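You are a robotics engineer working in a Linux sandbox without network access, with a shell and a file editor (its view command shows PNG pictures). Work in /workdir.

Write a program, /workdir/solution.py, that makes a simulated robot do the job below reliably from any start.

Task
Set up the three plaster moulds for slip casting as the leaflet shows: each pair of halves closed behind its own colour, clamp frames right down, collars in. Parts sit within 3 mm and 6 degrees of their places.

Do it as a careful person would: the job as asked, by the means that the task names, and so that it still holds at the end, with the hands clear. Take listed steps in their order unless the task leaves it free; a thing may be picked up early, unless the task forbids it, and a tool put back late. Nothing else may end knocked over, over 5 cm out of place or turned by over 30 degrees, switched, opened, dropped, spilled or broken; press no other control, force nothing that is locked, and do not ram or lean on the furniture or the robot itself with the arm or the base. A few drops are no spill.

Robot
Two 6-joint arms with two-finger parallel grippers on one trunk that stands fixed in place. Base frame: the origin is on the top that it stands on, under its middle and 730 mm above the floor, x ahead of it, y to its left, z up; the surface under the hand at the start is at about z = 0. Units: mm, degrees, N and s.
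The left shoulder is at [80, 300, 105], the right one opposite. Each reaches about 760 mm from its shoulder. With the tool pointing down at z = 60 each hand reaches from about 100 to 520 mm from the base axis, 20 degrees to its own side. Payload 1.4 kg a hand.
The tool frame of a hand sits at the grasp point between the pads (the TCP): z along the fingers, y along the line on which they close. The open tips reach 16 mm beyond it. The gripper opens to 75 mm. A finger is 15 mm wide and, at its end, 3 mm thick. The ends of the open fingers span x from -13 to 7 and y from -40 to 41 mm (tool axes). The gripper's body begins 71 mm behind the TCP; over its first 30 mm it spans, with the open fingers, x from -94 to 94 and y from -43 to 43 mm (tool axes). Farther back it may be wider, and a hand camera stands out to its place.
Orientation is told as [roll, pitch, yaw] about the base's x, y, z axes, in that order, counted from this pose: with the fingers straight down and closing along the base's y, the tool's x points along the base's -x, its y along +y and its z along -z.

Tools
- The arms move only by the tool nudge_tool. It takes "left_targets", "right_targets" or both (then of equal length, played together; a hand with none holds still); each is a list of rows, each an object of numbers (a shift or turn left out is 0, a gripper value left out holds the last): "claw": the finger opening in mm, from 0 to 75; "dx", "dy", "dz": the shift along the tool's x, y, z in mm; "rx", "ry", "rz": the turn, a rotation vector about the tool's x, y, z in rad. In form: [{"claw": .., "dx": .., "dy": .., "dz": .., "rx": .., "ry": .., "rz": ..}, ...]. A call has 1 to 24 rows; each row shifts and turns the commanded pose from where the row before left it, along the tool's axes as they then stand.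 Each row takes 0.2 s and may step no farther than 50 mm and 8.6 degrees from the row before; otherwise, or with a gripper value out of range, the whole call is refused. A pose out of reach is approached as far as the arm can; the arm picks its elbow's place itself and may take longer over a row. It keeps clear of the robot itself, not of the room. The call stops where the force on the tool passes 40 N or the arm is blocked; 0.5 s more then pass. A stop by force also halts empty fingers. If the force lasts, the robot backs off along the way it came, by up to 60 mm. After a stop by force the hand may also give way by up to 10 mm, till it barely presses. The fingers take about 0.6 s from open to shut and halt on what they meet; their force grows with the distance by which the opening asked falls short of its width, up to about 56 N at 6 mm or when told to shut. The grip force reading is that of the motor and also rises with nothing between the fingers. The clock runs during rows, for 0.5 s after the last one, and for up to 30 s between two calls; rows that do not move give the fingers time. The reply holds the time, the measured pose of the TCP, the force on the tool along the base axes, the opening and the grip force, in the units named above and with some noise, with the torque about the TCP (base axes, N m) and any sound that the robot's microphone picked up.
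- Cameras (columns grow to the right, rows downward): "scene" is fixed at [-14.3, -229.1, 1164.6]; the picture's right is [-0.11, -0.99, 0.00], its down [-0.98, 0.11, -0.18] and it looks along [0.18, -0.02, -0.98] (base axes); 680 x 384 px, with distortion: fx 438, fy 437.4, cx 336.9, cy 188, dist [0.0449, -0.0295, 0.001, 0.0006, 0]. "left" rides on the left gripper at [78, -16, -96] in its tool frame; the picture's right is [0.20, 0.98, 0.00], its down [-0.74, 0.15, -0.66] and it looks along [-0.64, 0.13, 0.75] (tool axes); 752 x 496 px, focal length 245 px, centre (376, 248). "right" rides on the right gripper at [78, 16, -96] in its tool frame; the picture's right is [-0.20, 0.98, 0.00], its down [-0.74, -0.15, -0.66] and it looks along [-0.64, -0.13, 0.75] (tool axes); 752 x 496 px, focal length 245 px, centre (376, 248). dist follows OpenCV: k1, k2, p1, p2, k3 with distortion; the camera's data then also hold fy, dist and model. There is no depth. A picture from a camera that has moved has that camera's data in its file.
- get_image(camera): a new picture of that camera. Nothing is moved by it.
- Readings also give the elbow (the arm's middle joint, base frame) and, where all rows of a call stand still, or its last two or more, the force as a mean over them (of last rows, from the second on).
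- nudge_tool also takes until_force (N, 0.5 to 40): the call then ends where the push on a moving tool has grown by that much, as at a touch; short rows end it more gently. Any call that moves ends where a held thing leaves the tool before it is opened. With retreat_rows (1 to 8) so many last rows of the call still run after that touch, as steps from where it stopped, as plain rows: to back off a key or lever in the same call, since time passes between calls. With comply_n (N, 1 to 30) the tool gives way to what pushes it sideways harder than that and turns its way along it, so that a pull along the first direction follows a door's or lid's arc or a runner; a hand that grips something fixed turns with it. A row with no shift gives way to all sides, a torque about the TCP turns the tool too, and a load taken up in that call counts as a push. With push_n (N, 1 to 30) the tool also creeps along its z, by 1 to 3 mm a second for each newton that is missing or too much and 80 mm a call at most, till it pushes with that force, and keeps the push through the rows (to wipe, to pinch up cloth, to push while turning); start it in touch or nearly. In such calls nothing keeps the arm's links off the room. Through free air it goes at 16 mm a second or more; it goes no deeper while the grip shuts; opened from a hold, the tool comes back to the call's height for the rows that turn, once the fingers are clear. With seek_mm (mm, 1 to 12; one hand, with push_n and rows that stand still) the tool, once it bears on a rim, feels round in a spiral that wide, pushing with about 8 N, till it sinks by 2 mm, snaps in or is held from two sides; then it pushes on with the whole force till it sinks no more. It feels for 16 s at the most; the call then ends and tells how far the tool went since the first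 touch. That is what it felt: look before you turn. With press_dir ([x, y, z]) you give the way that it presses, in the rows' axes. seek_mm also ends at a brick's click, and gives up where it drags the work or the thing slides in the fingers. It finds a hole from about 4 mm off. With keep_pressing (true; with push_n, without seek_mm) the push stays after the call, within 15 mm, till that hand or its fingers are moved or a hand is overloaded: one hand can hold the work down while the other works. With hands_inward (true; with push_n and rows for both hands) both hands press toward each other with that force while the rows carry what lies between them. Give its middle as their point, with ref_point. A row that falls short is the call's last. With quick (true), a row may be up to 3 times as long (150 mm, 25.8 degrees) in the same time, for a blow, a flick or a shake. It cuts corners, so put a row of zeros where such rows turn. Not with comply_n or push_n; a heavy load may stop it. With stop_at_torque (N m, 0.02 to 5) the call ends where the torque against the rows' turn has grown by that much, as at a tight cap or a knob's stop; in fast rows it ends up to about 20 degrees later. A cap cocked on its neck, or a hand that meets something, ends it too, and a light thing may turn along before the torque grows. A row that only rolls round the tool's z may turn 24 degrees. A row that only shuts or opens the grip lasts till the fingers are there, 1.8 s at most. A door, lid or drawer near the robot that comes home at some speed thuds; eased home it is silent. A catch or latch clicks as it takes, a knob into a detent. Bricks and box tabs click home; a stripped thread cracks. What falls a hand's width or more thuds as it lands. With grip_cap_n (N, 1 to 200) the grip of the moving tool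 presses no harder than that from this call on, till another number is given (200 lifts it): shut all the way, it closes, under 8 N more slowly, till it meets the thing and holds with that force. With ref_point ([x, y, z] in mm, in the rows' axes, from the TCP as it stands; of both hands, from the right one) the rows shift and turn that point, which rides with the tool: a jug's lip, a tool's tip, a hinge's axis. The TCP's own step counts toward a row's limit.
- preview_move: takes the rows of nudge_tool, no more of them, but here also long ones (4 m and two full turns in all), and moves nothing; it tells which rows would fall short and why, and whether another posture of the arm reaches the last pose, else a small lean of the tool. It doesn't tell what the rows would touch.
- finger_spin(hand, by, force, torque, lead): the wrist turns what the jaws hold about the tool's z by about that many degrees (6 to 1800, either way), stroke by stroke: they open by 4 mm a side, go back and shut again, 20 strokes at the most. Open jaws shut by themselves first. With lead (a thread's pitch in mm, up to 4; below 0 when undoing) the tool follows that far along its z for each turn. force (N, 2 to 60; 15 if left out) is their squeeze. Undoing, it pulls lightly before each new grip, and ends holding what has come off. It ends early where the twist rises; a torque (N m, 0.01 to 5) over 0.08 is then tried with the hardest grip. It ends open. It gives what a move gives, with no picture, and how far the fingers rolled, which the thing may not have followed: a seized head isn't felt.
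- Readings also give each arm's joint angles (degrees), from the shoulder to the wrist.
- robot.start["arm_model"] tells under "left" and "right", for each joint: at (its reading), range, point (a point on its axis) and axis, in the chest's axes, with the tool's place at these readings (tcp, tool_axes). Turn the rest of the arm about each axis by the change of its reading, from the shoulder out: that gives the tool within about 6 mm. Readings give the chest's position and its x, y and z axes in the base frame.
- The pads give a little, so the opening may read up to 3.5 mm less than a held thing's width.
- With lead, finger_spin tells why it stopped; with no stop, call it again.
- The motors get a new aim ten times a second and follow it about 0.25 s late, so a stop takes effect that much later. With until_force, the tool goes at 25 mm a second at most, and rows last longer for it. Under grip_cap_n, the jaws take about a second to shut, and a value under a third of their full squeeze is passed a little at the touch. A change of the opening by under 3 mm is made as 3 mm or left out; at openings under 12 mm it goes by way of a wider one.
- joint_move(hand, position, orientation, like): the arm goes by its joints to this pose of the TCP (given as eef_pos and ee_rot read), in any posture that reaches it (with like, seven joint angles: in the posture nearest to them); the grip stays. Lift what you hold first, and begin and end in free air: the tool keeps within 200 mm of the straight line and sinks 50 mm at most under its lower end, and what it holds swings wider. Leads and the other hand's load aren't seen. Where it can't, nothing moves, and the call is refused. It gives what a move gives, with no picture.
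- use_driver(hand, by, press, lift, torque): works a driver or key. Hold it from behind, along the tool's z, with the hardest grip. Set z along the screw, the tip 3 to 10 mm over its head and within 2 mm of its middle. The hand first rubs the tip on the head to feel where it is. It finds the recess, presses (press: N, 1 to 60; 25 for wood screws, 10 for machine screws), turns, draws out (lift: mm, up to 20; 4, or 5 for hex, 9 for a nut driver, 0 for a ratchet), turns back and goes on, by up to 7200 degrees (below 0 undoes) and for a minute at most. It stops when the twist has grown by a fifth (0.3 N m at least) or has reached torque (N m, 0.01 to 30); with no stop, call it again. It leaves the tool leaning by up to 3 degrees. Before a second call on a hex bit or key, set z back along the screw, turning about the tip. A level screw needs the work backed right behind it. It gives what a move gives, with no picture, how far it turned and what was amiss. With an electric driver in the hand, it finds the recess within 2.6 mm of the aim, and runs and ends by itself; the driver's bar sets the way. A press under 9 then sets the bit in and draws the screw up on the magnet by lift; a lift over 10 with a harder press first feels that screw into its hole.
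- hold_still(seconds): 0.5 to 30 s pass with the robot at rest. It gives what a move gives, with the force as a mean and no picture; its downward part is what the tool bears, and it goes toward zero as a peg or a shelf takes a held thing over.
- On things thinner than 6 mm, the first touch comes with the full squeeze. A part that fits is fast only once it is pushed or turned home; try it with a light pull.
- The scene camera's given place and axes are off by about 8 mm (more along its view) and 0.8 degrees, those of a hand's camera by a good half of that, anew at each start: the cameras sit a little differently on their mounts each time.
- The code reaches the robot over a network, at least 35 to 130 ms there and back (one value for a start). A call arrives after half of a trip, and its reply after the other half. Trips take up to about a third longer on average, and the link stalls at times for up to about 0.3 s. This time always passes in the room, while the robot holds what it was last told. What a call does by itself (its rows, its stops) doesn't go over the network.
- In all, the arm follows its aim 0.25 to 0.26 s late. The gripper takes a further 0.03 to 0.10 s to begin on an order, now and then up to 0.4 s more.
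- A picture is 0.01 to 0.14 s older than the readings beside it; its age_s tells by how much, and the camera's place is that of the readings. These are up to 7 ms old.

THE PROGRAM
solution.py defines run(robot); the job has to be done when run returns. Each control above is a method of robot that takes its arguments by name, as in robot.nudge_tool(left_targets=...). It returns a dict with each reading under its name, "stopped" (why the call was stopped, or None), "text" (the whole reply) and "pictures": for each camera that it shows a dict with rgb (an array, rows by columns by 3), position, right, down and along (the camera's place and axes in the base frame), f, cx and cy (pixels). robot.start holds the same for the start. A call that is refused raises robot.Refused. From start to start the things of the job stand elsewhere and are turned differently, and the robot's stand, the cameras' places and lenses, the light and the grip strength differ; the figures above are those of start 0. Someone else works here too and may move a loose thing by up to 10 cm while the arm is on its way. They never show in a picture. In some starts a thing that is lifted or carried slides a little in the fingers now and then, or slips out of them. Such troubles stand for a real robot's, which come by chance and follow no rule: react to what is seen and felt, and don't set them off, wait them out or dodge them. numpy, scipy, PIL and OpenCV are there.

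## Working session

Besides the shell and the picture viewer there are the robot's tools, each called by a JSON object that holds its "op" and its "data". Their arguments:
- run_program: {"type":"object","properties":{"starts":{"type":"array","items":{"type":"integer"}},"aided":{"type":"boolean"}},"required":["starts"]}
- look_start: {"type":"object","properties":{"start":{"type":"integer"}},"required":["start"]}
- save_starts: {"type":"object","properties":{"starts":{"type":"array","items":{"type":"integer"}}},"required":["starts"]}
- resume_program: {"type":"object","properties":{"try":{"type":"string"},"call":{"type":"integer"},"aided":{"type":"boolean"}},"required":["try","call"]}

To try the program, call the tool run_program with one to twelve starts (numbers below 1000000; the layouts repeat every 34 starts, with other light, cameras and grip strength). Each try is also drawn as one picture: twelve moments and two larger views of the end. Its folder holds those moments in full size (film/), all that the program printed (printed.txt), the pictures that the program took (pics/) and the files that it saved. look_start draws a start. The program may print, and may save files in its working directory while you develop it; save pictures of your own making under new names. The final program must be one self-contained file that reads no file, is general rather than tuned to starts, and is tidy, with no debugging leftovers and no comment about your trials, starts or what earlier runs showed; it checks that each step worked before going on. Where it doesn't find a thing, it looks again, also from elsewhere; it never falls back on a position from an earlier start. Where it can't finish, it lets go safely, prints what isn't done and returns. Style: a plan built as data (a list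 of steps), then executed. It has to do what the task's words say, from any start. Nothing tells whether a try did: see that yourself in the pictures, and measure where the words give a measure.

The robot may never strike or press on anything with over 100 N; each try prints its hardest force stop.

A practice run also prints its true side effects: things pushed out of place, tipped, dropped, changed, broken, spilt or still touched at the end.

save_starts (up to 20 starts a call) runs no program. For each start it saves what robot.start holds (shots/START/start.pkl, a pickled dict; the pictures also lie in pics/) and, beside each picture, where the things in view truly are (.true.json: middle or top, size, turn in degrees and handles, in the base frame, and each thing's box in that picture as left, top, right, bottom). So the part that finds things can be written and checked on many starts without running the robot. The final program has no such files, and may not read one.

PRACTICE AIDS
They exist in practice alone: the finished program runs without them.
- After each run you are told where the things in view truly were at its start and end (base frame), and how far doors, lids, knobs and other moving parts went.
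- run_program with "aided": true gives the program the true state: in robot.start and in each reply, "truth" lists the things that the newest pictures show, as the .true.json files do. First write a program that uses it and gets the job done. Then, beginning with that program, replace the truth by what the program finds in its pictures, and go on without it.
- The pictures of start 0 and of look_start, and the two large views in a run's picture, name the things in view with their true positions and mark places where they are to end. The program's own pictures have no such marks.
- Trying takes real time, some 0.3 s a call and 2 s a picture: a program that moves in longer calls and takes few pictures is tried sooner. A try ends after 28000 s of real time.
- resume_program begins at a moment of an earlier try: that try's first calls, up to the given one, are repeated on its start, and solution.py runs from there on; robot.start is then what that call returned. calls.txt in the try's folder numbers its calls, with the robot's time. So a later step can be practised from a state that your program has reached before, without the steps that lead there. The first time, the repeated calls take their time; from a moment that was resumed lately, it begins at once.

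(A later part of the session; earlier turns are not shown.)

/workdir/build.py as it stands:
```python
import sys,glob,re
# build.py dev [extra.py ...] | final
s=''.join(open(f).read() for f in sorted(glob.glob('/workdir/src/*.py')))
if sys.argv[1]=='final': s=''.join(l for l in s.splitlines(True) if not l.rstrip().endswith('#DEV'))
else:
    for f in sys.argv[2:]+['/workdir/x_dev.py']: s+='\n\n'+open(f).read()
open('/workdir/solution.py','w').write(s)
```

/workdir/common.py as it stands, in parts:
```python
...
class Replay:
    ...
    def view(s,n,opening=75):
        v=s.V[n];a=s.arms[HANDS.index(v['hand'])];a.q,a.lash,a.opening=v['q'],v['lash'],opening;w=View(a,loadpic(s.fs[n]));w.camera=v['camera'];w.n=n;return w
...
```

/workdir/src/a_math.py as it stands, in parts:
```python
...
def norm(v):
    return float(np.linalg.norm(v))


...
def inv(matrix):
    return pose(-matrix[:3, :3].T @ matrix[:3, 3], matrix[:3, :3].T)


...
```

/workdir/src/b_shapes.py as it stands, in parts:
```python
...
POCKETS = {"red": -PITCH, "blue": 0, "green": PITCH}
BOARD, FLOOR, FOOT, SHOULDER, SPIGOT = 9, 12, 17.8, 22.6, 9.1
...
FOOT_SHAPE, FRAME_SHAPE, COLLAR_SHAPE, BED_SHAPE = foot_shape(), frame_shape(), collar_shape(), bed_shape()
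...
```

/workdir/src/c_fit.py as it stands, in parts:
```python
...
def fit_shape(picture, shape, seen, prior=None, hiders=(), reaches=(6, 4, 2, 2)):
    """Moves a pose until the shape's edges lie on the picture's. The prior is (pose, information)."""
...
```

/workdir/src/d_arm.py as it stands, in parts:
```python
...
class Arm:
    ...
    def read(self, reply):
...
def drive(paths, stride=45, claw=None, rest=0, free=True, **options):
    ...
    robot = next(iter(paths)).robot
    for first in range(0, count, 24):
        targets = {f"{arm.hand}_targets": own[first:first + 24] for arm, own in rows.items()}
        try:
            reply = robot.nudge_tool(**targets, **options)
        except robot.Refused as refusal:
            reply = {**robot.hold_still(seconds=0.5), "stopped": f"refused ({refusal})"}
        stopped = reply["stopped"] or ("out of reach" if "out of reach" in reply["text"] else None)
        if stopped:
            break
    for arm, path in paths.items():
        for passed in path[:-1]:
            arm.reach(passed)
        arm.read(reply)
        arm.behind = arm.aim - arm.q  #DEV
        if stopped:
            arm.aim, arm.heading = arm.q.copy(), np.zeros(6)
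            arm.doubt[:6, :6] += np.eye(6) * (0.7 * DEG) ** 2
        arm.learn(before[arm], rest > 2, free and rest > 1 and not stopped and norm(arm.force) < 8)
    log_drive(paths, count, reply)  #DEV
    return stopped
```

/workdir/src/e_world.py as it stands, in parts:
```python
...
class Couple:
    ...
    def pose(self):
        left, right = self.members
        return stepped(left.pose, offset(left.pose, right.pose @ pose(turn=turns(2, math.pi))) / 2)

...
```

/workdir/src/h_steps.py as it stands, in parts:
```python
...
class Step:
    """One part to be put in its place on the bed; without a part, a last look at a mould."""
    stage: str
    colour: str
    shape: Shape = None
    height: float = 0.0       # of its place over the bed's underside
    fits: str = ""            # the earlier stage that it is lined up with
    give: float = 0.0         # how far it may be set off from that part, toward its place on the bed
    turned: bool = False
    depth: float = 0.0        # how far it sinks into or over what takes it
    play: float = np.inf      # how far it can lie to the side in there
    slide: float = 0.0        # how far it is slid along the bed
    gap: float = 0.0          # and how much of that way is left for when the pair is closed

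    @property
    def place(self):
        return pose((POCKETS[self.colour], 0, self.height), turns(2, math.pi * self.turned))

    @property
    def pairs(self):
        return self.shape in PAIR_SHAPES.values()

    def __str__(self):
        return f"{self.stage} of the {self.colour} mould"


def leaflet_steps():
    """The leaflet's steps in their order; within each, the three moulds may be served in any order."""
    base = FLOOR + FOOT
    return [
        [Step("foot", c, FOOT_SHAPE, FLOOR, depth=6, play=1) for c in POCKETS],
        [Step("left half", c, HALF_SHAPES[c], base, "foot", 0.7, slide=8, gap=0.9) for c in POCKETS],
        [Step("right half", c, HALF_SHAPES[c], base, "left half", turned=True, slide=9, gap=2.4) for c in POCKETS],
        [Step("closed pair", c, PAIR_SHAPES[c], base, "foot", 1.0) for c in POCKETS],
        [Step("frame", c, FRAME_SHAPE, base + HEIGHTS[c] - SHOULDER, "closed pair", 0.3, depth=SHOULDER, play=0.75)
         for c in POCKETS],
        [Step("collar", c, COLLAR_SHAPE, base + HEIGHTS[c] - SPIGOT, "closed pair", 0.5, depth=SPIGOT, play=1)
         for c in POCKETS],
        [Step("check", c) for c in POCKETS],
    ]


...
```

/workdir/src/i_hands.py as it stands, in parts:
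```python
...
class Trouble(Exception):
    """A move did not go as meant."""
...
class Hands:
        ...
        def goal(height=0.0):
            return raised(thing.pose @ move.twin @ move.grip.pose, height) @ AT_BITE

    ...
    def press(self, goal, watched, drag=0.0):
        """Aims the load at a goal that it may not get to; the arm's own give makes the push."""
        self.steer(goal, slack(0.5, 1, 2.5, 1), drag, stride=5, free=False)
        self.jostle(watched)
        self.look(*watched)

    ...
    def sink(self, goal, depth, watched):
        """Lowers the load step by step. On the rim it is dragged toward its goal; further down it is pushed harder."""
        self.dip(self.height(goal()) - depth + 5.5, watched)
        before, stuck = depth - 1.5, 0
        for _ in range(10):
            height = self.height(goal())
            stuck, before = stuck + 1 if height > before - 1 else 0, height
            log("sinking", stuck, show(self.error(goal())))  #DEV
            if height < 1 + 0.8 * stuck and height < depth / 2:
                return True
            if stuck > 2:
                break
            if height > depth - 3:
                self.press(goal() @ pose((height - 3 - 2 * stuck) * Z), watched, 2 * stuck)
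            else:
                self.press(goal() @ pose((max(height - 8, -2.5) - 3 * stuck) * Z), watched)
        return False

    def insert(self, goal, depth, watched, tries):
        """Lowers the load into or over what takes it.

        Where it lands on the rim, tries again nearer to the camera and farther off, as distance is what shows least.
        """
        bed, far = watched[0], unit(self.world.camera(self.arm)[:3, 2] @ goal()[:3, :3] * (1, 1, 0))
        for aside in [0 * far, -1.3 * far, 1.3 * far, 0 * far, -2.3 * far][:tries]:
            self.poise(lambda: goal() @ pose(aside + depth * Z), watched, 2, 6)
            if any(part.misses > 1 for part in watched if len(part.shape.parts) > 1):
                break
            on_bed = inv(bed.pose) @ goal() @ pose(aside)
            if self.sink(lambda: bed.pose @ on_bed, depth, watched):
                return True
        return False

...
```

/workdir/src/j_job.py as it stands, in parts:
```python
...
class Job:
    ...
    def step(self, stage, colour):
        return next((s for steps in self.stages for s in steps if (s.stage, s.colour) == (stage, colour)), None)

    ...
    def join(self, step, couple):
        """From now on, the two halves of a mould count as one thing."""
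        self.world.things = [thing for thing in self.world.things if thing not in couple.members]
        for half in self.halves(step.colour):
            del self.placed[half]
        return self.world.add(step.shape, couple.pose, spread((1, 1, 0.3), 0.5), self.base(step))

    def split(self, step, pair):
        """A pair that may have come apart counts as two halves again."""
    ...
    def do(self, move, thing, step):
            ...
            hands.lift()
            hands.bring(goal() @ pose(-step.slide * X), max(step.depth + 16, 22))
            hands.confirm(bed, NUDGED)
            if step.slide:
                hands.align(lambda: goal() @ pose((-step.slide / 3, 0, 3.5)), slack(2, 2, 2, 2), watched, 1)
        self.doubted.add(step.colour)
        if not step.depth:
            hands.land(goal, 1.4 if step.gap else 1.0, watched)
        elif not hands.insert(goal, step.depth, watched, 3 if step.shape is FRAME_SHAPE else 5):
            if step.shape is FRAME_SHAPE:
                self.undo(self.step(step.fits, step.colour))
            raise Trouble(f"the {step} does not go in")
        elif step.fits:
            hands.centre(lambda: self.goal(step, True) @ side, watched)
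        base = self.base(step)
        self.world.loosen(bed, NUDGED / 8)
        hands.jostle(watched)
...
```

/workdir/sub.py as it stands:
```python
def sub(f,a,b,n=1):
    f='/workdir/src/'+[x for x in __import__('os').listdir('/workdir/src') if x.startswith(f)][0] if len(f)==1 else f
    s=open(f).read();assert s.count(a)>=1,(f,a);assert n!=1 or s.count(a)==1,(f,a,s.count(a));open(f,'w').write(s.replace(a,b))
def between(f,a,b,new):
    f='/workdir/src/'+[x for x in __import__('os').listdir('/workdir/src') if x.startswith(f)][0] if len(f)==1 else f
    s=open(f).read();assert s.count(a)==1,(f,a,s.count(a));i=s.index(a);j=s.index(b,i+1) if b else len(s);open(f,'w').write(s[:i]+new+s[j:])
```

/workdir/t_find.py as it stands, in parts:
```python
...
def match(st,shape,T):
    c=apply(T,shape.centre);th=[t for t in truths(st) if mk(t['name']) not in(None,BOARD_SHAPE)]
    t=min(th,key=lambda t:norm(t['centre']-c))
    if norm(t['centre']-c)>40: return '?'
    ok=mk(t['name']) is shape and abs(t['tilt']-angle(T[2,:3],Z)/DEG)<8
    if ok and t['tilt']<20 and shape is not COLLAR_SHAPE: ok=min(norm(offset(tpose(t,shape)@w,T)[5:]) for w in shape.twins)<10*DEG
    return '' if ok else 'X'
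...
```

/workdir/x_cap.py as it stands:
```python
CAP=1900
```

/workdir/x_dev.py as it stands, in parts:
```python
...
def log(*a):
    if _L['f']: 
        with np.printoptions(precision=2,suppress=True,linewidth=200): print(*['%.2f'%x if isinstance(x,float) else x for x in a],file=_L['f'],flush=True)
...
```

```bash
cd /workdir && cat > /tmp/ed2.py <<'EOF'
exec(open('/workdir/sub.py').read())
sub('i','''        if stopped:
            raise Trouble(f"the {self.arm.hand} arm was stopped: {stopped}")
''','''        if stopped:
            raise Trouble(f"the {self.arm.hand} arm was stopped: {stopped}")
        if norm(self.arm.force) > 20:
            raise Trouble(f"the {self.arm.hand} arm has met something")
''')
EOF
python /tmp/ed2.py; for s in 196 190 188; do echo "--- $s"; grep "==" runs/021_start$s/log.txt | grep -v "risk\|SEEN" | cut -c1-130 | awk '/TROUBLE|LOST|PUT|UNDO|SCENE/{print prev; print} {prev=$0}' | uniq | head -50; done
```

```text
--- 196

== SCENE missing []
== DO foot of the blue mould left True 0.00 [204. 476.  19.] 0 56
== TROUBLE the foot of the blue mould does not go in
== PUT AWAY [340.   0.   9.]
== LOST foot [342.  -1.  21.]
== SCENE missing []
== DO foot of the green mould left True 0.10 [ 149. -148.   17.] 0 56
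== TROUBLE the foot of the green mould does not go in
== PUT AWAY [228. -56.   9.]
== LOST foot [227. -56.  21.]
== SCENE missing []
--- 190

== SCENE missing ['red half']
== RESULT foot of the green mould [-0.7 -0.3 -0.8 0.6 0.0 0.2] []
== SCENE missing []
--- 188

== SCENE missing []
== DO right half of the blue mould right True 4.20 [117.  23.  35.] 30 56
== TROUBLE there is no free way
== PUT AWAY [217.  37.   9.]
== LOST blue half [228.  29.  44.]
== SCENE missing []
== DO right half of the blue mould left True 1.30 [228.  57.  44.] 10 56
== TROUBLE the blue half is not where it was
== LOST blue half [267. 168.  73.]
== SCENE missing []
== DO right half of the green mould left True 0.30 [342. -59.  38.] 10 56
== TROUBLE the green half is not where it was
== LOST green half [342. -59.  38.]
== SCENE missing []
```

```bash
cd /workdir && awk '/DO foot of the blue mould left True 0.00 \[204/{f=1} f{print} /TROUBLE the foot of the blue/{exit}' runs/021_start196/log.txt | grep -v "^  drive\|^load" | cut -c1-150 | sed -n 14,130p
```

```text
look 49 blue:80
travel left [array([200., 484., 120.]), array([274.,  75., 120.]), array([274.,  75.,  71.])]
look 50 bed:89 board:94 foot:96 blue:94 green:91 frame:78
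confirm 0.89 0.57
steer [5.4 -3.7 -9.0 -1.3 -0.9 0.2] [ 0.46  0.3   1.83 -3.65  0.03  0.28] 
look 51 bed:88 board:98 foot:97 blue:95 green:89 frame:79
steer [1.2 -0.1 0.0 -0.1 0.1 0.1] [ 0.    0.    0.   -0.16 -0.27 -0.09] 
look 52 bed:91 board:97 foot:96 blue:96 green:86 frame:80
aligned [-0.4 -0.4 0.0 0.2 0.4 -0.1]
dip 8.60
look 53 bed:91 board:97 foot:95 blue:95 green:88 frame:80
sinking 1 [-1.4 -1.2 -5.4 -0.1 0.7 0.1]
steer [-1.4 -1.2 -5.0 -0.1 0.7 0.1] [ 0.    0.96  0.   -0.37  1.15 -0.09] 2
look 54 bed:91 board:97 foot:95 blue:95 green:88 frame:81
sinking 2 [-1.6 -1.1 -5.3 -0.1 0.8 0.1]
steer [-1.7 -1.1 -7.0 -0.1 0.8 0.1] [ 0.    1.35  0.   -0.38  1.81 -0.1 ] 4
look 55 bed:92 board:96 foot:95 blue:95 green:88 frame:80
sinking 3 [-1.8 -1.0 -5.3 -0.0 0.9 0.1]
steer [-0.1 -1.1 4.4 -0.6 0.4 0.1] [ 0.   -0.91  0.    0.1   0.22 -0.03] 
look 56 bed:90 board:98 foot:96 blue:96 green:88 frame:81
aligned [0.3 -0.2 0.0 0.0 0.6 0.1]
dip 8.80
look 57 bed:88 board:96 foot:93 blue:94 green:91 frame:79
sinking 1 [0.6 -0.2 -5.5 0.0 0.6 0.1]
steer [0.6 -0.3 -5.0 0.0 0.6 0.1] [ 0.    1.05  0.   -0.8  -0.42 -0.12] 2
look 58 bed:93 board:95 foot:96 blue:95 green:90 frame:81
sinking 2 [-2.4 -0.5 -5.2 -0.3 1.3 0.1]
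steer [-2.4 -0.5 -7.0 -0.3 1.3 0.1] [ 0.    1.32  0.    0.16  1.79 -0.15] 4
look 59 bed:92 board:96 foot:96 blue:94 green:89 frame:81
sinking 3 [-2.6 -0.4 -5.2 -0.3 1.3 0.1]
steer [-4.1 -2.8 4.6 -0.9 0.9 0.1] [ 0.   -1.17  0.    0.31  1.47 -0.11] 
look 60 bed:89 board:97 foot:96 blue:96 green:87 frame:82
aligned [0.2 -0.4 0.0 0.7 0.2 0.1]
dip 8.50
look 61 bed:89 board:97 foot:97 blue:94 green:90 frame:77
sinking 1 [1.0 -0.8 -5.6 0.5 -0.2 0.1]
steer [1.0 -0.8 -5.0 0.5 -0.2 0.1] [ 0.    1.03  0.   -1.02 -0.3  -0.1 ] 2
look 62 bed:89 board:96 foot:97 blue:95 green:88 frame:74
sinking 2 [0.8 -0.7 -5.6 0.5 -0.2 0.1]
steer [0.8 -0.7 -7.0 0.5 -0.2 0.1] [ 0.    1.43  0.   -1.52 -0.36 -0.1 ] 4
look 63 bed:89 board:96 foot:96 blue:94 green:92 frame:78
sinking 3 [0.5 -0.4 -5.6 0.5 -0.2 0.1]
steer [2.2 -0.5 4.2 -0.2 -0.6 0.1] [ 0.   -0.8   0.   -0.18 -0.45 -0.06] 
look 64 bed:90 board:97 foot:96 blue:96 green:85 frame:81
steer [0.2 -0.6 0.0 0.3 0.3 0.1] [ 0.    0.    0.   -0.1   0.06 -0.06] 
look 65 bed:91 board:97 foot:96 blue:95 green:86 frame:82
steer [0.2 -0.6 0.0 0.3 0.3 0.1] [ 0.    0.    0.   -0.11  0.06 -0.06] 
look 66 bed:91 board:96 foot:95 blue:95 green:86 frame:81
steer [0.2 -0.7 0.0 0.4 0.3 0.1] [ 0.    0.    0.   -0.12  0.07 -0.05] 
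look 67 bed:90 board:98 foot:95 blue:95 green:86 frame:81
steer [0.2 -0.8 0.0 0.4 0.3 0.1] [ 0.    0.    0.   -0.14  0.09 -0.05] 
look 68 bed:90 board:97 foot:94 blue:96 green:86 frame:80
aligned [0.2 -0.8 0.0 0.4 0.3 0.0]
dip 7.80
look 69 bed:88 board:96 foot:97 blue:95 green:87 frame:81
sinking 1 [-1.4 -0.4 -5.5 0.4 0.7 0.0]
steer [-1.4 -0.4 -5.0 0.4 0.7 0.0] [ 0.    0.98  0.   -0.04  1.   -0.04] 2
look 70 bed:90 board:98 foot:96 blue:95 green:88 frame:80
sinking 2 [-1.6 -0.5 -5.5 0.3 0.8 0.0]
steer [-1.7 -0.4 -7.0 0.3 0.8 0.0] [ 0.    1.35  0.    0.01  1.62 -0.05] 4
look 71 bed:91 board:97 foot:97 blue:95 green:86 frame:81
sinking 3 [-1.7 -0.5 -5.4 0.3 0.9 0.0]
steer [0.8 0.0 4.3 -0.3 0.4 0.0] [ 0.   -0.82  0.    0.15 -0.21 -0.02] 
look 72 bed:88 board:99 foot:97 blue:95 green:87 frame:80
aligned [0.2 0.2 0.0 0.3 0.8 0.1]
dip 8.70
look 73 bed:92 board:98 foot:94 blue:95 green:89 frame:79
sinking 1 [0.1 -0.2 -5.4 0.1 0.9 0.2]
steer [0.1 -0.2 -5.0 0.1 0.9 0.2] [ 0.    1.04  0.   -0.78  0.18 -0.22] 2
look 74 bed:92 board:97 foot:94 blue:96 green:88 frame:79
sinking 2 [-0.1 -0.1 -5.3 0.1 1.1 0.2]
steer [-0.2 -0.1 -7.0 0.1 1.1 0.2] [ 0.    1.43  0.   -0.28  1.25 -0.23] 4
look 75 bed:92 board:96 foot:96 blue:95 green:88 frame:80
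sinking 3 [-0.2 0.0 -5.3 0.1 1.1 0.2]
== TROUBLE the foot of the blue mould does not go in
```

```bash
cd /workdir && python vw.py 021_start196 52,53,57,61,69,73 110 3; awk '/DO foot of the blue mould left True 0.00 \[204/{f=1} f{print} /TROUBLE the foot of the blue/{exit}' runs/021_start196/log.txt | grep "^load\|closed" | head -8
```

```text
closed 55.40 [0.5 0.0 -0.6 0.2 -0.1 -0.3]
load 0.87 [0.1 -0.0 0.0 -0.0 -0.1 0.1]
load 0.87 [0.1 -0.0 -0.2 -0.0 0.1 0.0]
load 0.88 [0.1 0.0 -0.1 -0.0 0.1 0.0]
load 0.86 [0.0 0.0 -0.0 -0.0 0.0 0.0]
load 0.89 [0.0 -0.0 -0.0 -0.0 0.1 0.0]
load 0.87 [0.0 -0.0 -0.0 -0.0 0.0 -0.0]
load 0.86 [0.0 -0.0 -0.0 -0.0 0.0 -0.0]
```

View /workdir/v/a.png

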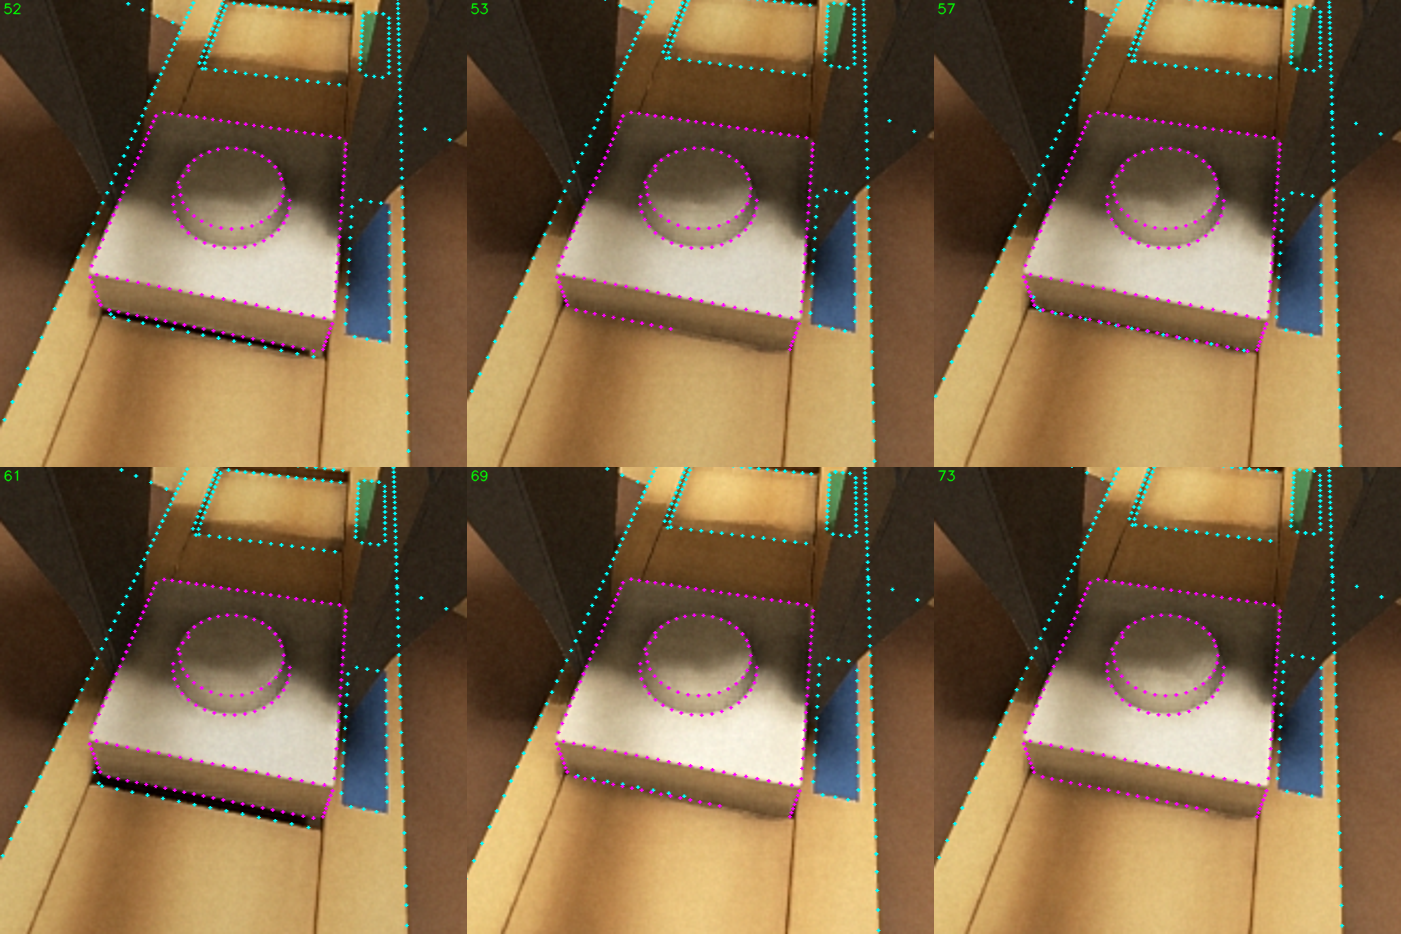

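```bash
cd /workdir && export OMP_NUM_THREADS=1 OPENBLAS_NUM_THREADS=1 && python build.py dev x_cap.py && cat common.py | head -60; cat > /tmp/t1.py <<'EOF'
exec(open('common.py').read())
R=Replay('021_start196')
for n in range(52,76):
    v=R.V[n];f=[f for f in v['fits'] if f[0]=='bed'][0];T=v['load'][0][1]
    a=inv(f[4])@T;b=inv(f[1])@T
    w=R.view(n,55.4);g=fit_shape(w,BED_SHAPE,f[1],hiders=[(FOOT_SHAPE,T)],reaches=(3,2,2));c=inv(g.seen)@T
    print(n,a[:3,3].round(1),b[:3,3].round(1),c[:3,3].round(1),inv(f[4])[:3,3].round())
EOF
python /tmp/t1.py
```

```text
exec(open('/workdir/dev.py').read())
def mk(name):
    if 'half' in name: return HALF_SHAPES[{'short':'red','mediu':'green','tall ':'blue'}[name[:5]]]
    return {'casting bed':BED_SHAPE,'mould foot':FOOT_SHAPE,'clamp frame':FRAME_SHAPE,'pouring collar':COLLAR_SHAPE,'mould parts board':BOARD_SHAPE}.get(name)
def tpose(t,s):
    c=s.centre.copy()
    if 'half' in t['name']: c[0]=-12.5
    R=rot(Z*(t['yaw']+(180 if 'half' in t['name'] else 90 if 'board' in t['name'] else 0))*DEG)
    return pose(np.array(t['centre'])-R@c,R)
class Stub:
    def __init__(s,start): s.start=start
def survey_run(r):
    d=pickle.load(open(r+'/log.pkl','rb'));st=d['start'];st['pictures']={h:loadpic(f'{r}/pics/000_{h}.png') for h in HANDS}
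    fs=sorted(glob.glob(r+'/pics/*t.png'))[2:]
    return Stub(st),list(zip(fs,d['log']))
BYNAME={x.name:x for x in [*WANTED,BOARD_SHAPE,LEAFLET_SHAPE,*PAIR_SHAPES.values()]}
class Replay:
    def __init__(s,run):
        s.r=r=glob.glob(f'/workdir/runs/{run}*')[0];s.d=d=pickle.load(open(r+'/log.pkl','rb'));st=d['start'];st['pictures']={h:loadpic(f'{r}/pics/000_{h}.png') for h in HANDS}
        s.arms=[Arm(Stub(st),h) for h in HANDS];s.V={v['n']:v for v in d['views']}
        s.fs=[f for f in sorted(glob.glob(r+'/pics/*t.png'),key=lambda f:int(os.path.basename(f).split('_')[0])) if not os.path.basename(f).startswith('000')]
    def scene(s,k):
        sc=s.d['scenes'][k];W=World(s.arms);W.errors={h:e.copy() for h,e in sc['errors'].items()};S=Sight(None,W);W.covariance*=0.02
        for n,T in sc['things']: W.add(BYNAME[n],T,spread(1,1))
        S.board,S.leaflet=W.things[:2];S.cloth=s.d['scenes'][0]['H'];return W,S
    def view(s,n,opening=75):
        v=s.V[n];a=s.arms[HANDS.index(v['hand'])];a.q,a.lash,a.opening=v['q'],v['lash'],opening;w=View(a,loadpic(s.fs[n]));w.camera=v['camera'];w.n=n;return w
def desc(shape,T): return '%s(%d,%d,%d up%s)'%(shape.name,*apply(T,shape.centre),T[2,:3].round(2))
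52 [-0.7  0.6 21.1] [-0.7  0.6 20.9] [-0.7  0.6 20.9] [-81. -16. 145.]
53 [-1.7 -0.6 17.4] [-1.8 -0.6 17.3] [-1.8 -0.5 17.2] [-82. -15. 142.]
54 [-1.9 -0.4 17.4] [-2.  -0.4 17.3] [-2.  -0.4 17.2] [-82. -15. 142.]
55 [-2.  -0.2 17.3] [-2.1 -0.2 17.2] [-2.1 -0.1 17.2] [-82. -15. 142.]
56 [-1.2  0.2 21.3] [-1.1  0.2 21.2] [-1.1  0.3 21.2] [-81. -16. 145.]
57 [-0.8 -0.8 17.5] [-0.7 -0.8 17.5] [-0.7 -0.7 17.4] [-81. -16. 141.]
58 [-3.6  0.3 17.2] [-3.7  0.3 17.1] [-3.6  0.3 17.1] [-82. -15. 142.]
59 [-3.8  0.4 17.2] [-3.9  0.4 17.1] [-3.9  0.5 17.1] [-83. -14. 142.]
60 [ 1.2  0.5 21.1] [ 1.2  0.5 21. ] [ 1.3  0.5 21. ] [-80. -17. 144.]
61 [ 1.9 -0.9 17.6] [ 1.9 -0.9 17.6] [ 1.9 -0.9 17.6] [-80. -16. 140.]
62 [ 1.8 -0.7 17.6] [ 1.8 -0.8 17.5] [ 1.8 -0.7 17.5] [-81. -16. 140.]
63 [ 1.6 -0.4 17.5] [ 1.6 -0.5 17.5] [ 1.6 -0.4 17.5] [-81. -15. 140.]
64 [-0.2 -0.  20.4] [-0.2 -0.  20.3] [-0.1  0.1 20.3] [-81. -16. 144.]
65 [-0.2 -0.1 20.3] [-0.1 -0.1 20.2] [-0.1 -0.  20.2] [-81. -16. 144.]
66 [-0.2 -0.1 20.3] [-0.2 -0.2 20.2] [-0.2 -0.1 20.2] [-81. -16. 144.]
67 [-0.2 -0.2 20.3] [-0.2 -0.3 20.3] [-0.2 -0.2 20.3] [-81. -16. 144.]
68 [-0.3 -0.3 20.3] [-0.3 -0.3 20.2] [-0.2 -0.3 20.2] [-81. -16. 144.]
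69 [-1.4  0.1 17.5] [-1.5  0.1 17.5] [-1.5  0.2 17.5] [-82. -15. 141.]
70 [-1.6  0.2 17.5] [-1.7  0.2 17.5] [-1.7  0.2 17.4] [-82. -15. 141.]
71 [-1.7  0.2 17.5] [-1.7  0.2 17.4] [-1.7  0.2 17.4] [-82. -15. 141.]
72 [-2.1  0.4 21.2] [-2.6  0.4 21.2] [-2.7  0.6 21.3] [-82. -16. 145.]
73 [-2.2 -0.7 17.4] [-2.2 -0.7 17.3] [-2.2 -0.6 17.3] [-82. -16. 141.]
74 [-2.4 -0.5 17.3] [-2.4 -0.5 17.3] [-2.4 -0.5 17.3] [-82. -15. 141.]
75 [-2.4 -0.4 17.3] [-2.4 -0.4 17.3] [-2.4 -0.3 17.3] [-82. -15. 141.]
```

```bash
cd /workdir && python - <<'EOF'
import re,glob,numpy as np,collections
C=collections.Counter();ex=collections.defaultdict(list)
D={'foot':6,'frame':22.6,'collar':9.1}
for f in sorted(glob.glob('runs/02[01]*/log.txt')):
    L=open(f).read().splitlines();kind=None;seq=[]
    def flush(ok):
        global seq
        if seq and kind in D:
            s=''.join('R' if -e[2]>D[kind]-3 else 'm' if -e[2]>2.6 else 'd' for e in seq)
            C[kind,s]+=1;ex[kind,s].append([np.round(e[:2],1).tolist() for e in seq if -e[2]>D[kind]-3])
        seq=[]
    for l in L:
        if l.startswith('== DO'): flush(0);kind=l.split()[2]
        if l.startswith('dip'): flush(0)
        m=re.match(r'sinking (\d) \[([^\]]*)\]',l)
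        if m: seq.append(np.array(m[2].split(),float))
    flush(0)
for k,v in sorted(C.items()): print(k,v,[e for e in ex[k] if e][:4] if k[1][0]=='R' else '')
EOF
```

```text
('collar', 'RRR') 6 [[[1.9, 0.4], [1.8, 0.4], [1.6, 0.5]], [[-0.7, -0.1], [0.2, -0.8], [0.2, 0.5]], [[-0.2, -1.3], [-0.1, -1.2], [-0.1, -1.0]], [[0.6, -0.2], [0.4, -0.2], [0.3, -0.1]]]
('collar', 'RRd') 1 [[[2.1, -2.2], [1.9, -2.0]]]
('collar', 'd') 3 
('collar', 'dd') 13 
('collar', 'ddd') 4 
('collar', 'md') 19 
('collar', 'mdd') 17 
('collar', 'mddd') 1 
('collar', 'mdmdd') 1 
('foot', 'RRR') 47 [[[4.9, 0.1], [5.1, 0.0], [5.4, 0.1]], [[4.2, 0.2], [4.6, 0.2], [4.8, 0.2]], [[0.7, 1.4], [0.7, 1.4], [0.7, 1.4]], [[1.4, -0.2], [1.4, -0.2], [1.5, -0.1]]]
('foot', 'RRRRR') 1 [[[1.0, -1.8], [1.8, -1.8], [2.0, -2.2], [2.1, -2.0], [2.4, -2.1]]]
('foot', 'RRRRRR') 3 [[[2.1, 0.5], [2.3, 0.5], [2.4, 0.5], [2.3, 0.6], [2.5, 0.6], [2.4, 0.5]], [[0.7, -1.3], [0.7, -0.6], [0.2, -0.5], [0.3, -0.2], [-0.0, -0.2], [0.1, 0.1]], [[0.4, 0.2], [0.5, 0.3], [0.5, 0.3], [0.7, 0.3], [0.8, 0.5], [0.9, 0.5]]]
('foot', 'RRRRRRRRRR') 1 [[[0.6, -1.3], [0.5, -1.3], [0.5, -1.2], [0.5, -1.2], [0.4, -1.4], [0.5, -0.9], [0.2, -1.0], [0.3, -1.7], [0.1, -1.7], [0.1, -1.6]]]
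('foot', 'RRRdd') 1 [[[0.8, 0.7], [-0.0, -1.4], [-0.0, -1.1]]]
('foot', 'RRd') 1 [[[0.2, -0.6], [1.1, 1.3]]]
('foot', 'RRdRRRRRRR') 1 [[[0.0, 0.1], [-0.2, -0.1], [-0.9, -0.1], [-0.5, 0.1], [-1.0, 0.4], [-0.8, 0.5], [-0.8, 0.3], [-0.9, 0.3], [-1.4, 0.6]]]
('foot', 'RRdd') 2 [[[-0.4, 0.4], [0.0, 0.3]], [[-0.7, 0.4], [-0.3, 0.1]]]
('foot', 'Rd') 4 [[[0.3, 0.3]], [[0.3, -0.0]], [[-0.1, 0.3]], [[0.5, -1.2]]]
('foot', 'Rdd') 3 [[[-0.2, 0.4]], [[1.1, -0.2]], [[-0.5, 1.4]]]
('foot', 'd') 34 
('foot', 'dRd') 1 
('foot', 'dd') 20 
('foot', 'ddd') 2 
('foot', 'md') 3 
('foot', 'mdd') 1 
('frame', 'Rmmd') 2 [[[0.4, 2.7]], [[-0.8, -2.6]]]
('frame', 'Rmmdd') 2 [[[1.9, -0.6]], [[0.1, -0.4]]]
('frame', 'Rmmmdd') 1 [[[-1.0, 0.6]]]
('frame', 'mddd') 1 
('frame', 'mmd') 25 
('frame', 'mmdd') 22 
('frame', 'mmddd') 1 
('frame', 'mmmd') 6 
('frame', 'mmmdd') 1 
```

```bash
cd /workdir && export OMP_NUM_THREADS=1 OPENBLAS_NUM_THREADS=1 && cat x_short.py x_one.py; cat > t_rim.py <<'EOF'
# t_rim.py RUNprefix: believed position (far, side) of held feet right after each dip, in or on the rim
import sys,re
exec(open('common.py').read())
IN=[];OUT=[]
for r in sorted(glob.glob(f'runs/{sys.argv[1]}*')):
    d=pickle.load(open(r+'/log.pkl','rb'));V={v['n']:v for v in d['views']};L=open(r+'/log.txt').read().splitlines();kind=None;dip=False
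    for l in L:
        if l.startswith('== DO'): kind=l.split()[2]
        if l.startswith('dip'): dip=True
        if l.startswith('look') and dip:
            dip=False;v=V[int(l.split()[1])]
            f=[f for f in v['fits'] if f[0]=='bed']
            if kind!='foot' or not f or not v['load']: continue
            a=(inv(f[0][4])@v['load'][0][1])[:3,3];a[0]-=105*round(a[0]/105)
            far=inv(f[0][4])[:3,2];k=np.abs(far[:2]).argmax();p=[a[k]*np.sign(far[k]),a[1-k]*np.sign(far[k])*(1-2*k)*(1 if v['hand']=='left' else -1),a[2]-12]
            (IN if p[2]<3.5 else OUT).append(p)
IN,OUT=np.array(IN),np.array(OUT)
print('in',len(IN),IN.mean(0).round(2),IN.std(0).round(2),np.percentile(IN,[3,97],axis=0).round(1).tolist());print('out',len(OUT),OUT.mean(0).round(2),OUT.std(0).round(2))
print([p.round(1).tolist() for p in OUT if np.abs(p[:2]).max()<1.3])
EOF
python t_rim.py '02[01]'
```

```text
_steps=leaflet_steps
def leaflet_steps(): return _steps()[:1]
CAP=650
_stock=Job.take_stock
def _one(self):
    _stock(self)
    far={c:min(norm(apply(self.bed.pose,(x,0,0))[:2]-b) for b in ((0,0),(60,300),(60,-300))) for c,x in POCKETS.items()}
    c=min(far,key=far.get) if min(far.values())<165 else list(POCKETS)[int(self.bed.pose[0,3]*1000)%3]
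    self.stages=[[s for s in st if s.colour==c] for st in self.stages]
Job.take_stock=_one
in 63 [-0.21 -0.13  1.05] [0.49 0.73 1.04] [[-0.9, -1.0, -0.5], [1.0, 1.1, 3.0]]
out 62 [-0.94 -0.04  5.69] [1.86 1.1  1.12]
[[-0.4, -0.1, 3.6], [-0.8, -1.2, 6.0], [0.8, 0.3, 4.2], [-0.9, -0.1, 5.0], [-0.5, 1.3, 5.9], [-0.6, 0.3, 6.2], [-0.8, -0.9, 6.0], [0.3, 0.5, 3.7], [-1.0, 0.4, 5.4], [-1.1, -0.7, 5.6], [-0.7, -0.8, 7.2], [-0.9, 1.0, 8.5], [-1.2, -0.4, 5.4], [-1.0, -0.8, 5.6], [-1.2, 0.5, 5.8], [0.5, -0.4, 5.0], [-0.9, 0.2, 5.5], [0.6, 0.5, 3.9], [-0.2, -0.3, 4.0], [-1.2, -0.2, 5.5], [-0.7, -0.6, 5.6], [-0.3, -0.9, 5.6], [-1.3, -0.6, 5.2], [-1.2, -0.3, 4.5], [-0.2, -1.0, 5.7], [-0.7, -0.2, 5.3], [-0.8, -0.8, 5.5], [-1.2, 0.2, 5.5], [-1.0, 0.3, 5.2]]
```

```bash
cd /workdir && export OMP_NUM_THREADS=1 OPENBLAS_NUM_THREADS=1 && cat > /tmp/ed3.py <<'EOF'
exec(open('/workdir/sub.py').read())
sub('i','''        """Lowers the load step by step. On the rim it is dragged toward its goal; further down it is pushed harder."""''',
'''        """Lowers the load step by step. Stuck on the rim, it is slid lightly toward its goal; further down, pushed."""''')
sub('i','''            if height > depth - 3:
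                self.press(goal() @ pose((height - 3 - 2 * stuck) * Z), watched, 2 * stuck)
            else:
''','''            if height > depth - 3:
                self.press(goal() @ pose((height - (1.8 if stuck else 3)) * Z), watched, 3.5 * stuck)
            else:
''')
sub('i','''    def insert(self, goal, depth, watched, tries):
        """Lowers the load into or over what takes it.

        Where it lands on the rim, tries again nearer to the camera and farther off, as distance is what shows least.
        """
''','''    def insert(self, goal, depth, watched, tries):
        """Lowers the load into or over what takes it; each try is set off by so much along the camera's view."""
''')
sub('i','''        for aside in [0 * far, -1.3 * far, 1.3 * far, 0 * far, -2.3 * far][:tries]:''','''        for aside in np.outer(tries, far):''')
sub('j','''hands.insert(goal, step.depth, watched, 3 if step.shape is FRAME_SHAPE else 5):''','''hands.insert(goal, step.depth, watched, step.tries):''')
sub('h','''    play: float = np.inf      # how far it can lie to the side in there
''','''    play: float = np.inf      # how far it can lie to the side in there
    tries: tuple = ()         # how much farther from the camera each try at that is aimed, as distance shows least
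''')
sub('h','''        [Step("foot", c, FOOT_SHAPE, FLOOR, depth=6, play=1) for c in POCKETS],''','''        [Step("foot", c, FOOT_SHAPE, FLOOR, depth=6, play=1, tries=(0, 0, 0.6, -0.6, 0)) for c in POCKETS],''')
sub('h','''"closed pair", 0.3, depth=SHOULDER, play=0.75)
         for c in POCKETS],''','''"closed pair", 0.3,
              depth=SHOULDER, play=0.75, tries=(0, -1.3, 1.3)) for c in POCKETS],''')
sub('h','''"closed pair", 0.5, depth=SPIGOT, play=1)
         for c in POCKETS],''','''"closed pair", 0.5,
              depth=SPIGOT, play=1, tries=(0, -1.3, 1.3, 0, -2.3)) for c in POCKETS],''')
EOF
python /tmp/ed3.py && python build.py dev x_cap.py && ONE=1 timeout 500 python fake.py 112 2>&1 | tail -15; grep "==" /tmp/f112/log.txt | grep -v risk | cut -c1-140 | tail -20
```

```text
All three moulds are set up.
clock 256.3000000000001
== SCENE missing []
== DO foot of the red mould right True 0.30 [ 343. -442.   12.] 10 56
== RESULT foot of the red mould [0.8 0.6 0.1 -0.1 -0.0 0.0] []
== DO left half of the red mould left True 0.70 [160. 149.  29.] 10 56
== RESULT left half of the red mould [-0.8 -0.6 1.6 -0.5 -0.4 -0.0] []
== DO right half of the red mould right False 7.90 [ 163. -375.   30.] 20 25
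== SLID [-0.2 1.4 0.3 0.2 -0.1 0.3]
== DO right half of the red mould left True 0.30 [228.  85.  32.] 10 56
== RESULT right half of the red mould [1.5 -0.2 1.2 1.0 -0.0 0.8] ['[-0.6 -0.6 0.4 -0.2 0.0 0.0]']
== DO closed pair of the red mould right True 0.80 [358. -19.  62.] 10 50
== RESULT closed pair of the red mould [0.6 0.4 -0.0 0.0 0.0 -0.0] []
== DO frame of the red mould right True 1.20 [ 249. -329.   17.] 20 58
== RESULT frame of the red mould [-0.4 -0.1 1.6 -0.4 -0.3 0.1] ['[0.9 -0.3 -0.3 -0.0 -0.5 0.1]']
== DO collar of the red mould left True 1.20 [441. 155.  22.] 20 42
== RESULT collar of the red mould [-0.0 0.3 -0.9 -0.2 -0.2 0.0] ['[0.6 0.3 -0.2 0.1 -0.4 -0.2]', '[-1.5 -1.0 0.7 -0.4 -0.0 0.2]']
== SEEN foot of the red mould [0.6 0.4 0.4 -0.1 -0.1 -0.0] [0.91]
== SEEN closed pair of the red mould [1.0 0.3 0.0 0.1 -0.4 -0.3] [0.64, 0.73]
== SEEN frame of the red mould [-1.0 -0.8 1.3 -1.1 -0.8 0.2] [0.84, 0.82]
== SEEN collar of the red mould [0.4 0.1 -0.4 -0.0 -0.2 -0.0] [0.95, 0.97]
== END cpu 85.00
```

```bash
cd /workdir && cat > /tmp/ed4.py <<'EOF'
exec(open('/workdir/sub.py').read())
sub('i','''        if norm(self.arm.force) > 20:''','''        if options.get("free", True) and norm(self.arm.force) > 20:''')
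EOF
python /tmp/ed4.py; python build.py dev x_cap.py; ls runs/021_start170 | head -20; cat t_end.py; df -h . | tail -1
```

```text
calls.txt
film
film.png
log.pkl
log.txt
pics
printed.txt
solution.py
# t_end.py RUNprefix: true final offsets from the nominal places (bed axes; bed fitted to the feet's and the bed's own truth)
import sys,glob,pickle,numpy as np
for r in sorted(glob.glob(f'/workdir/runs/{sys.argv[1]}*')):
    d=pickle.load(open(r+'/log.pkl','rb'));T=d['truth'];last={}
    if not T or 'set up' not in open(r+'/printed.txt').read(): continue
    bed=next(t for k in sorted(T,reverse=True) for t in T[k] if t['name']=='casting bed')
    a=np.radians(bed['yaw']);R=np.array([[np.cos(a),np.sin(a),0],[-np.sin(a),np.cos(a),0],[0,0,1]])
    for n in sorted(T)[-14:]:
        for t in T[n]:
            p=R@(np.array(t['centre'])-bed['centre'])-[0,3,0];k=int(np.clip(round(p[0]/105),-1,1))
            if t['name']!='casting bed' and 'board' not in t['name'] and abs(p[0])<150 and abs(p[1])<20:
                nm=t['name'].split()[-1];nm=nm if nm!='half' else 'LR'[int(p[0]-105*k>0)];last[k,nm]=p-[105*k+12.5*{'L':-1,'R':1}.get(nm,0),0,0]
    if len(last)<15: print(r[-12:],'only',len(last))
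    s=(last[1,'foot'][2]-last[-1,'foot'][2])/210 if (1,'foot') in last and (-1,'foot') in last else 0;s*=abs(s)>.02
    yaw=np.mean([last[1,'foot'][1]-last[-1,'foot'][1]])/210 if (1,'foot') in last and (-1,'foot') in last else 0;yaw=np.clip(yaw,-.0087,.0087)
    out=[]
    for (k,nm),p in sorted(last.items()):
        e=np.array([p[0]+s*p[2],p[1]-105*k*yaw]);out.append((np.hypot(*e),'%s%s(%.1f %.1f)'%('rbg'[k+1],nm,*e)))
    print(r[-12:],'tilt %.1f'%np.degrees(s),' '.join('%s=%.1f'%(o[1],o[0]) for o in sorted(out)[::-1][:5]))
/dev/vda        252G  9.7G   72G  12% /
```

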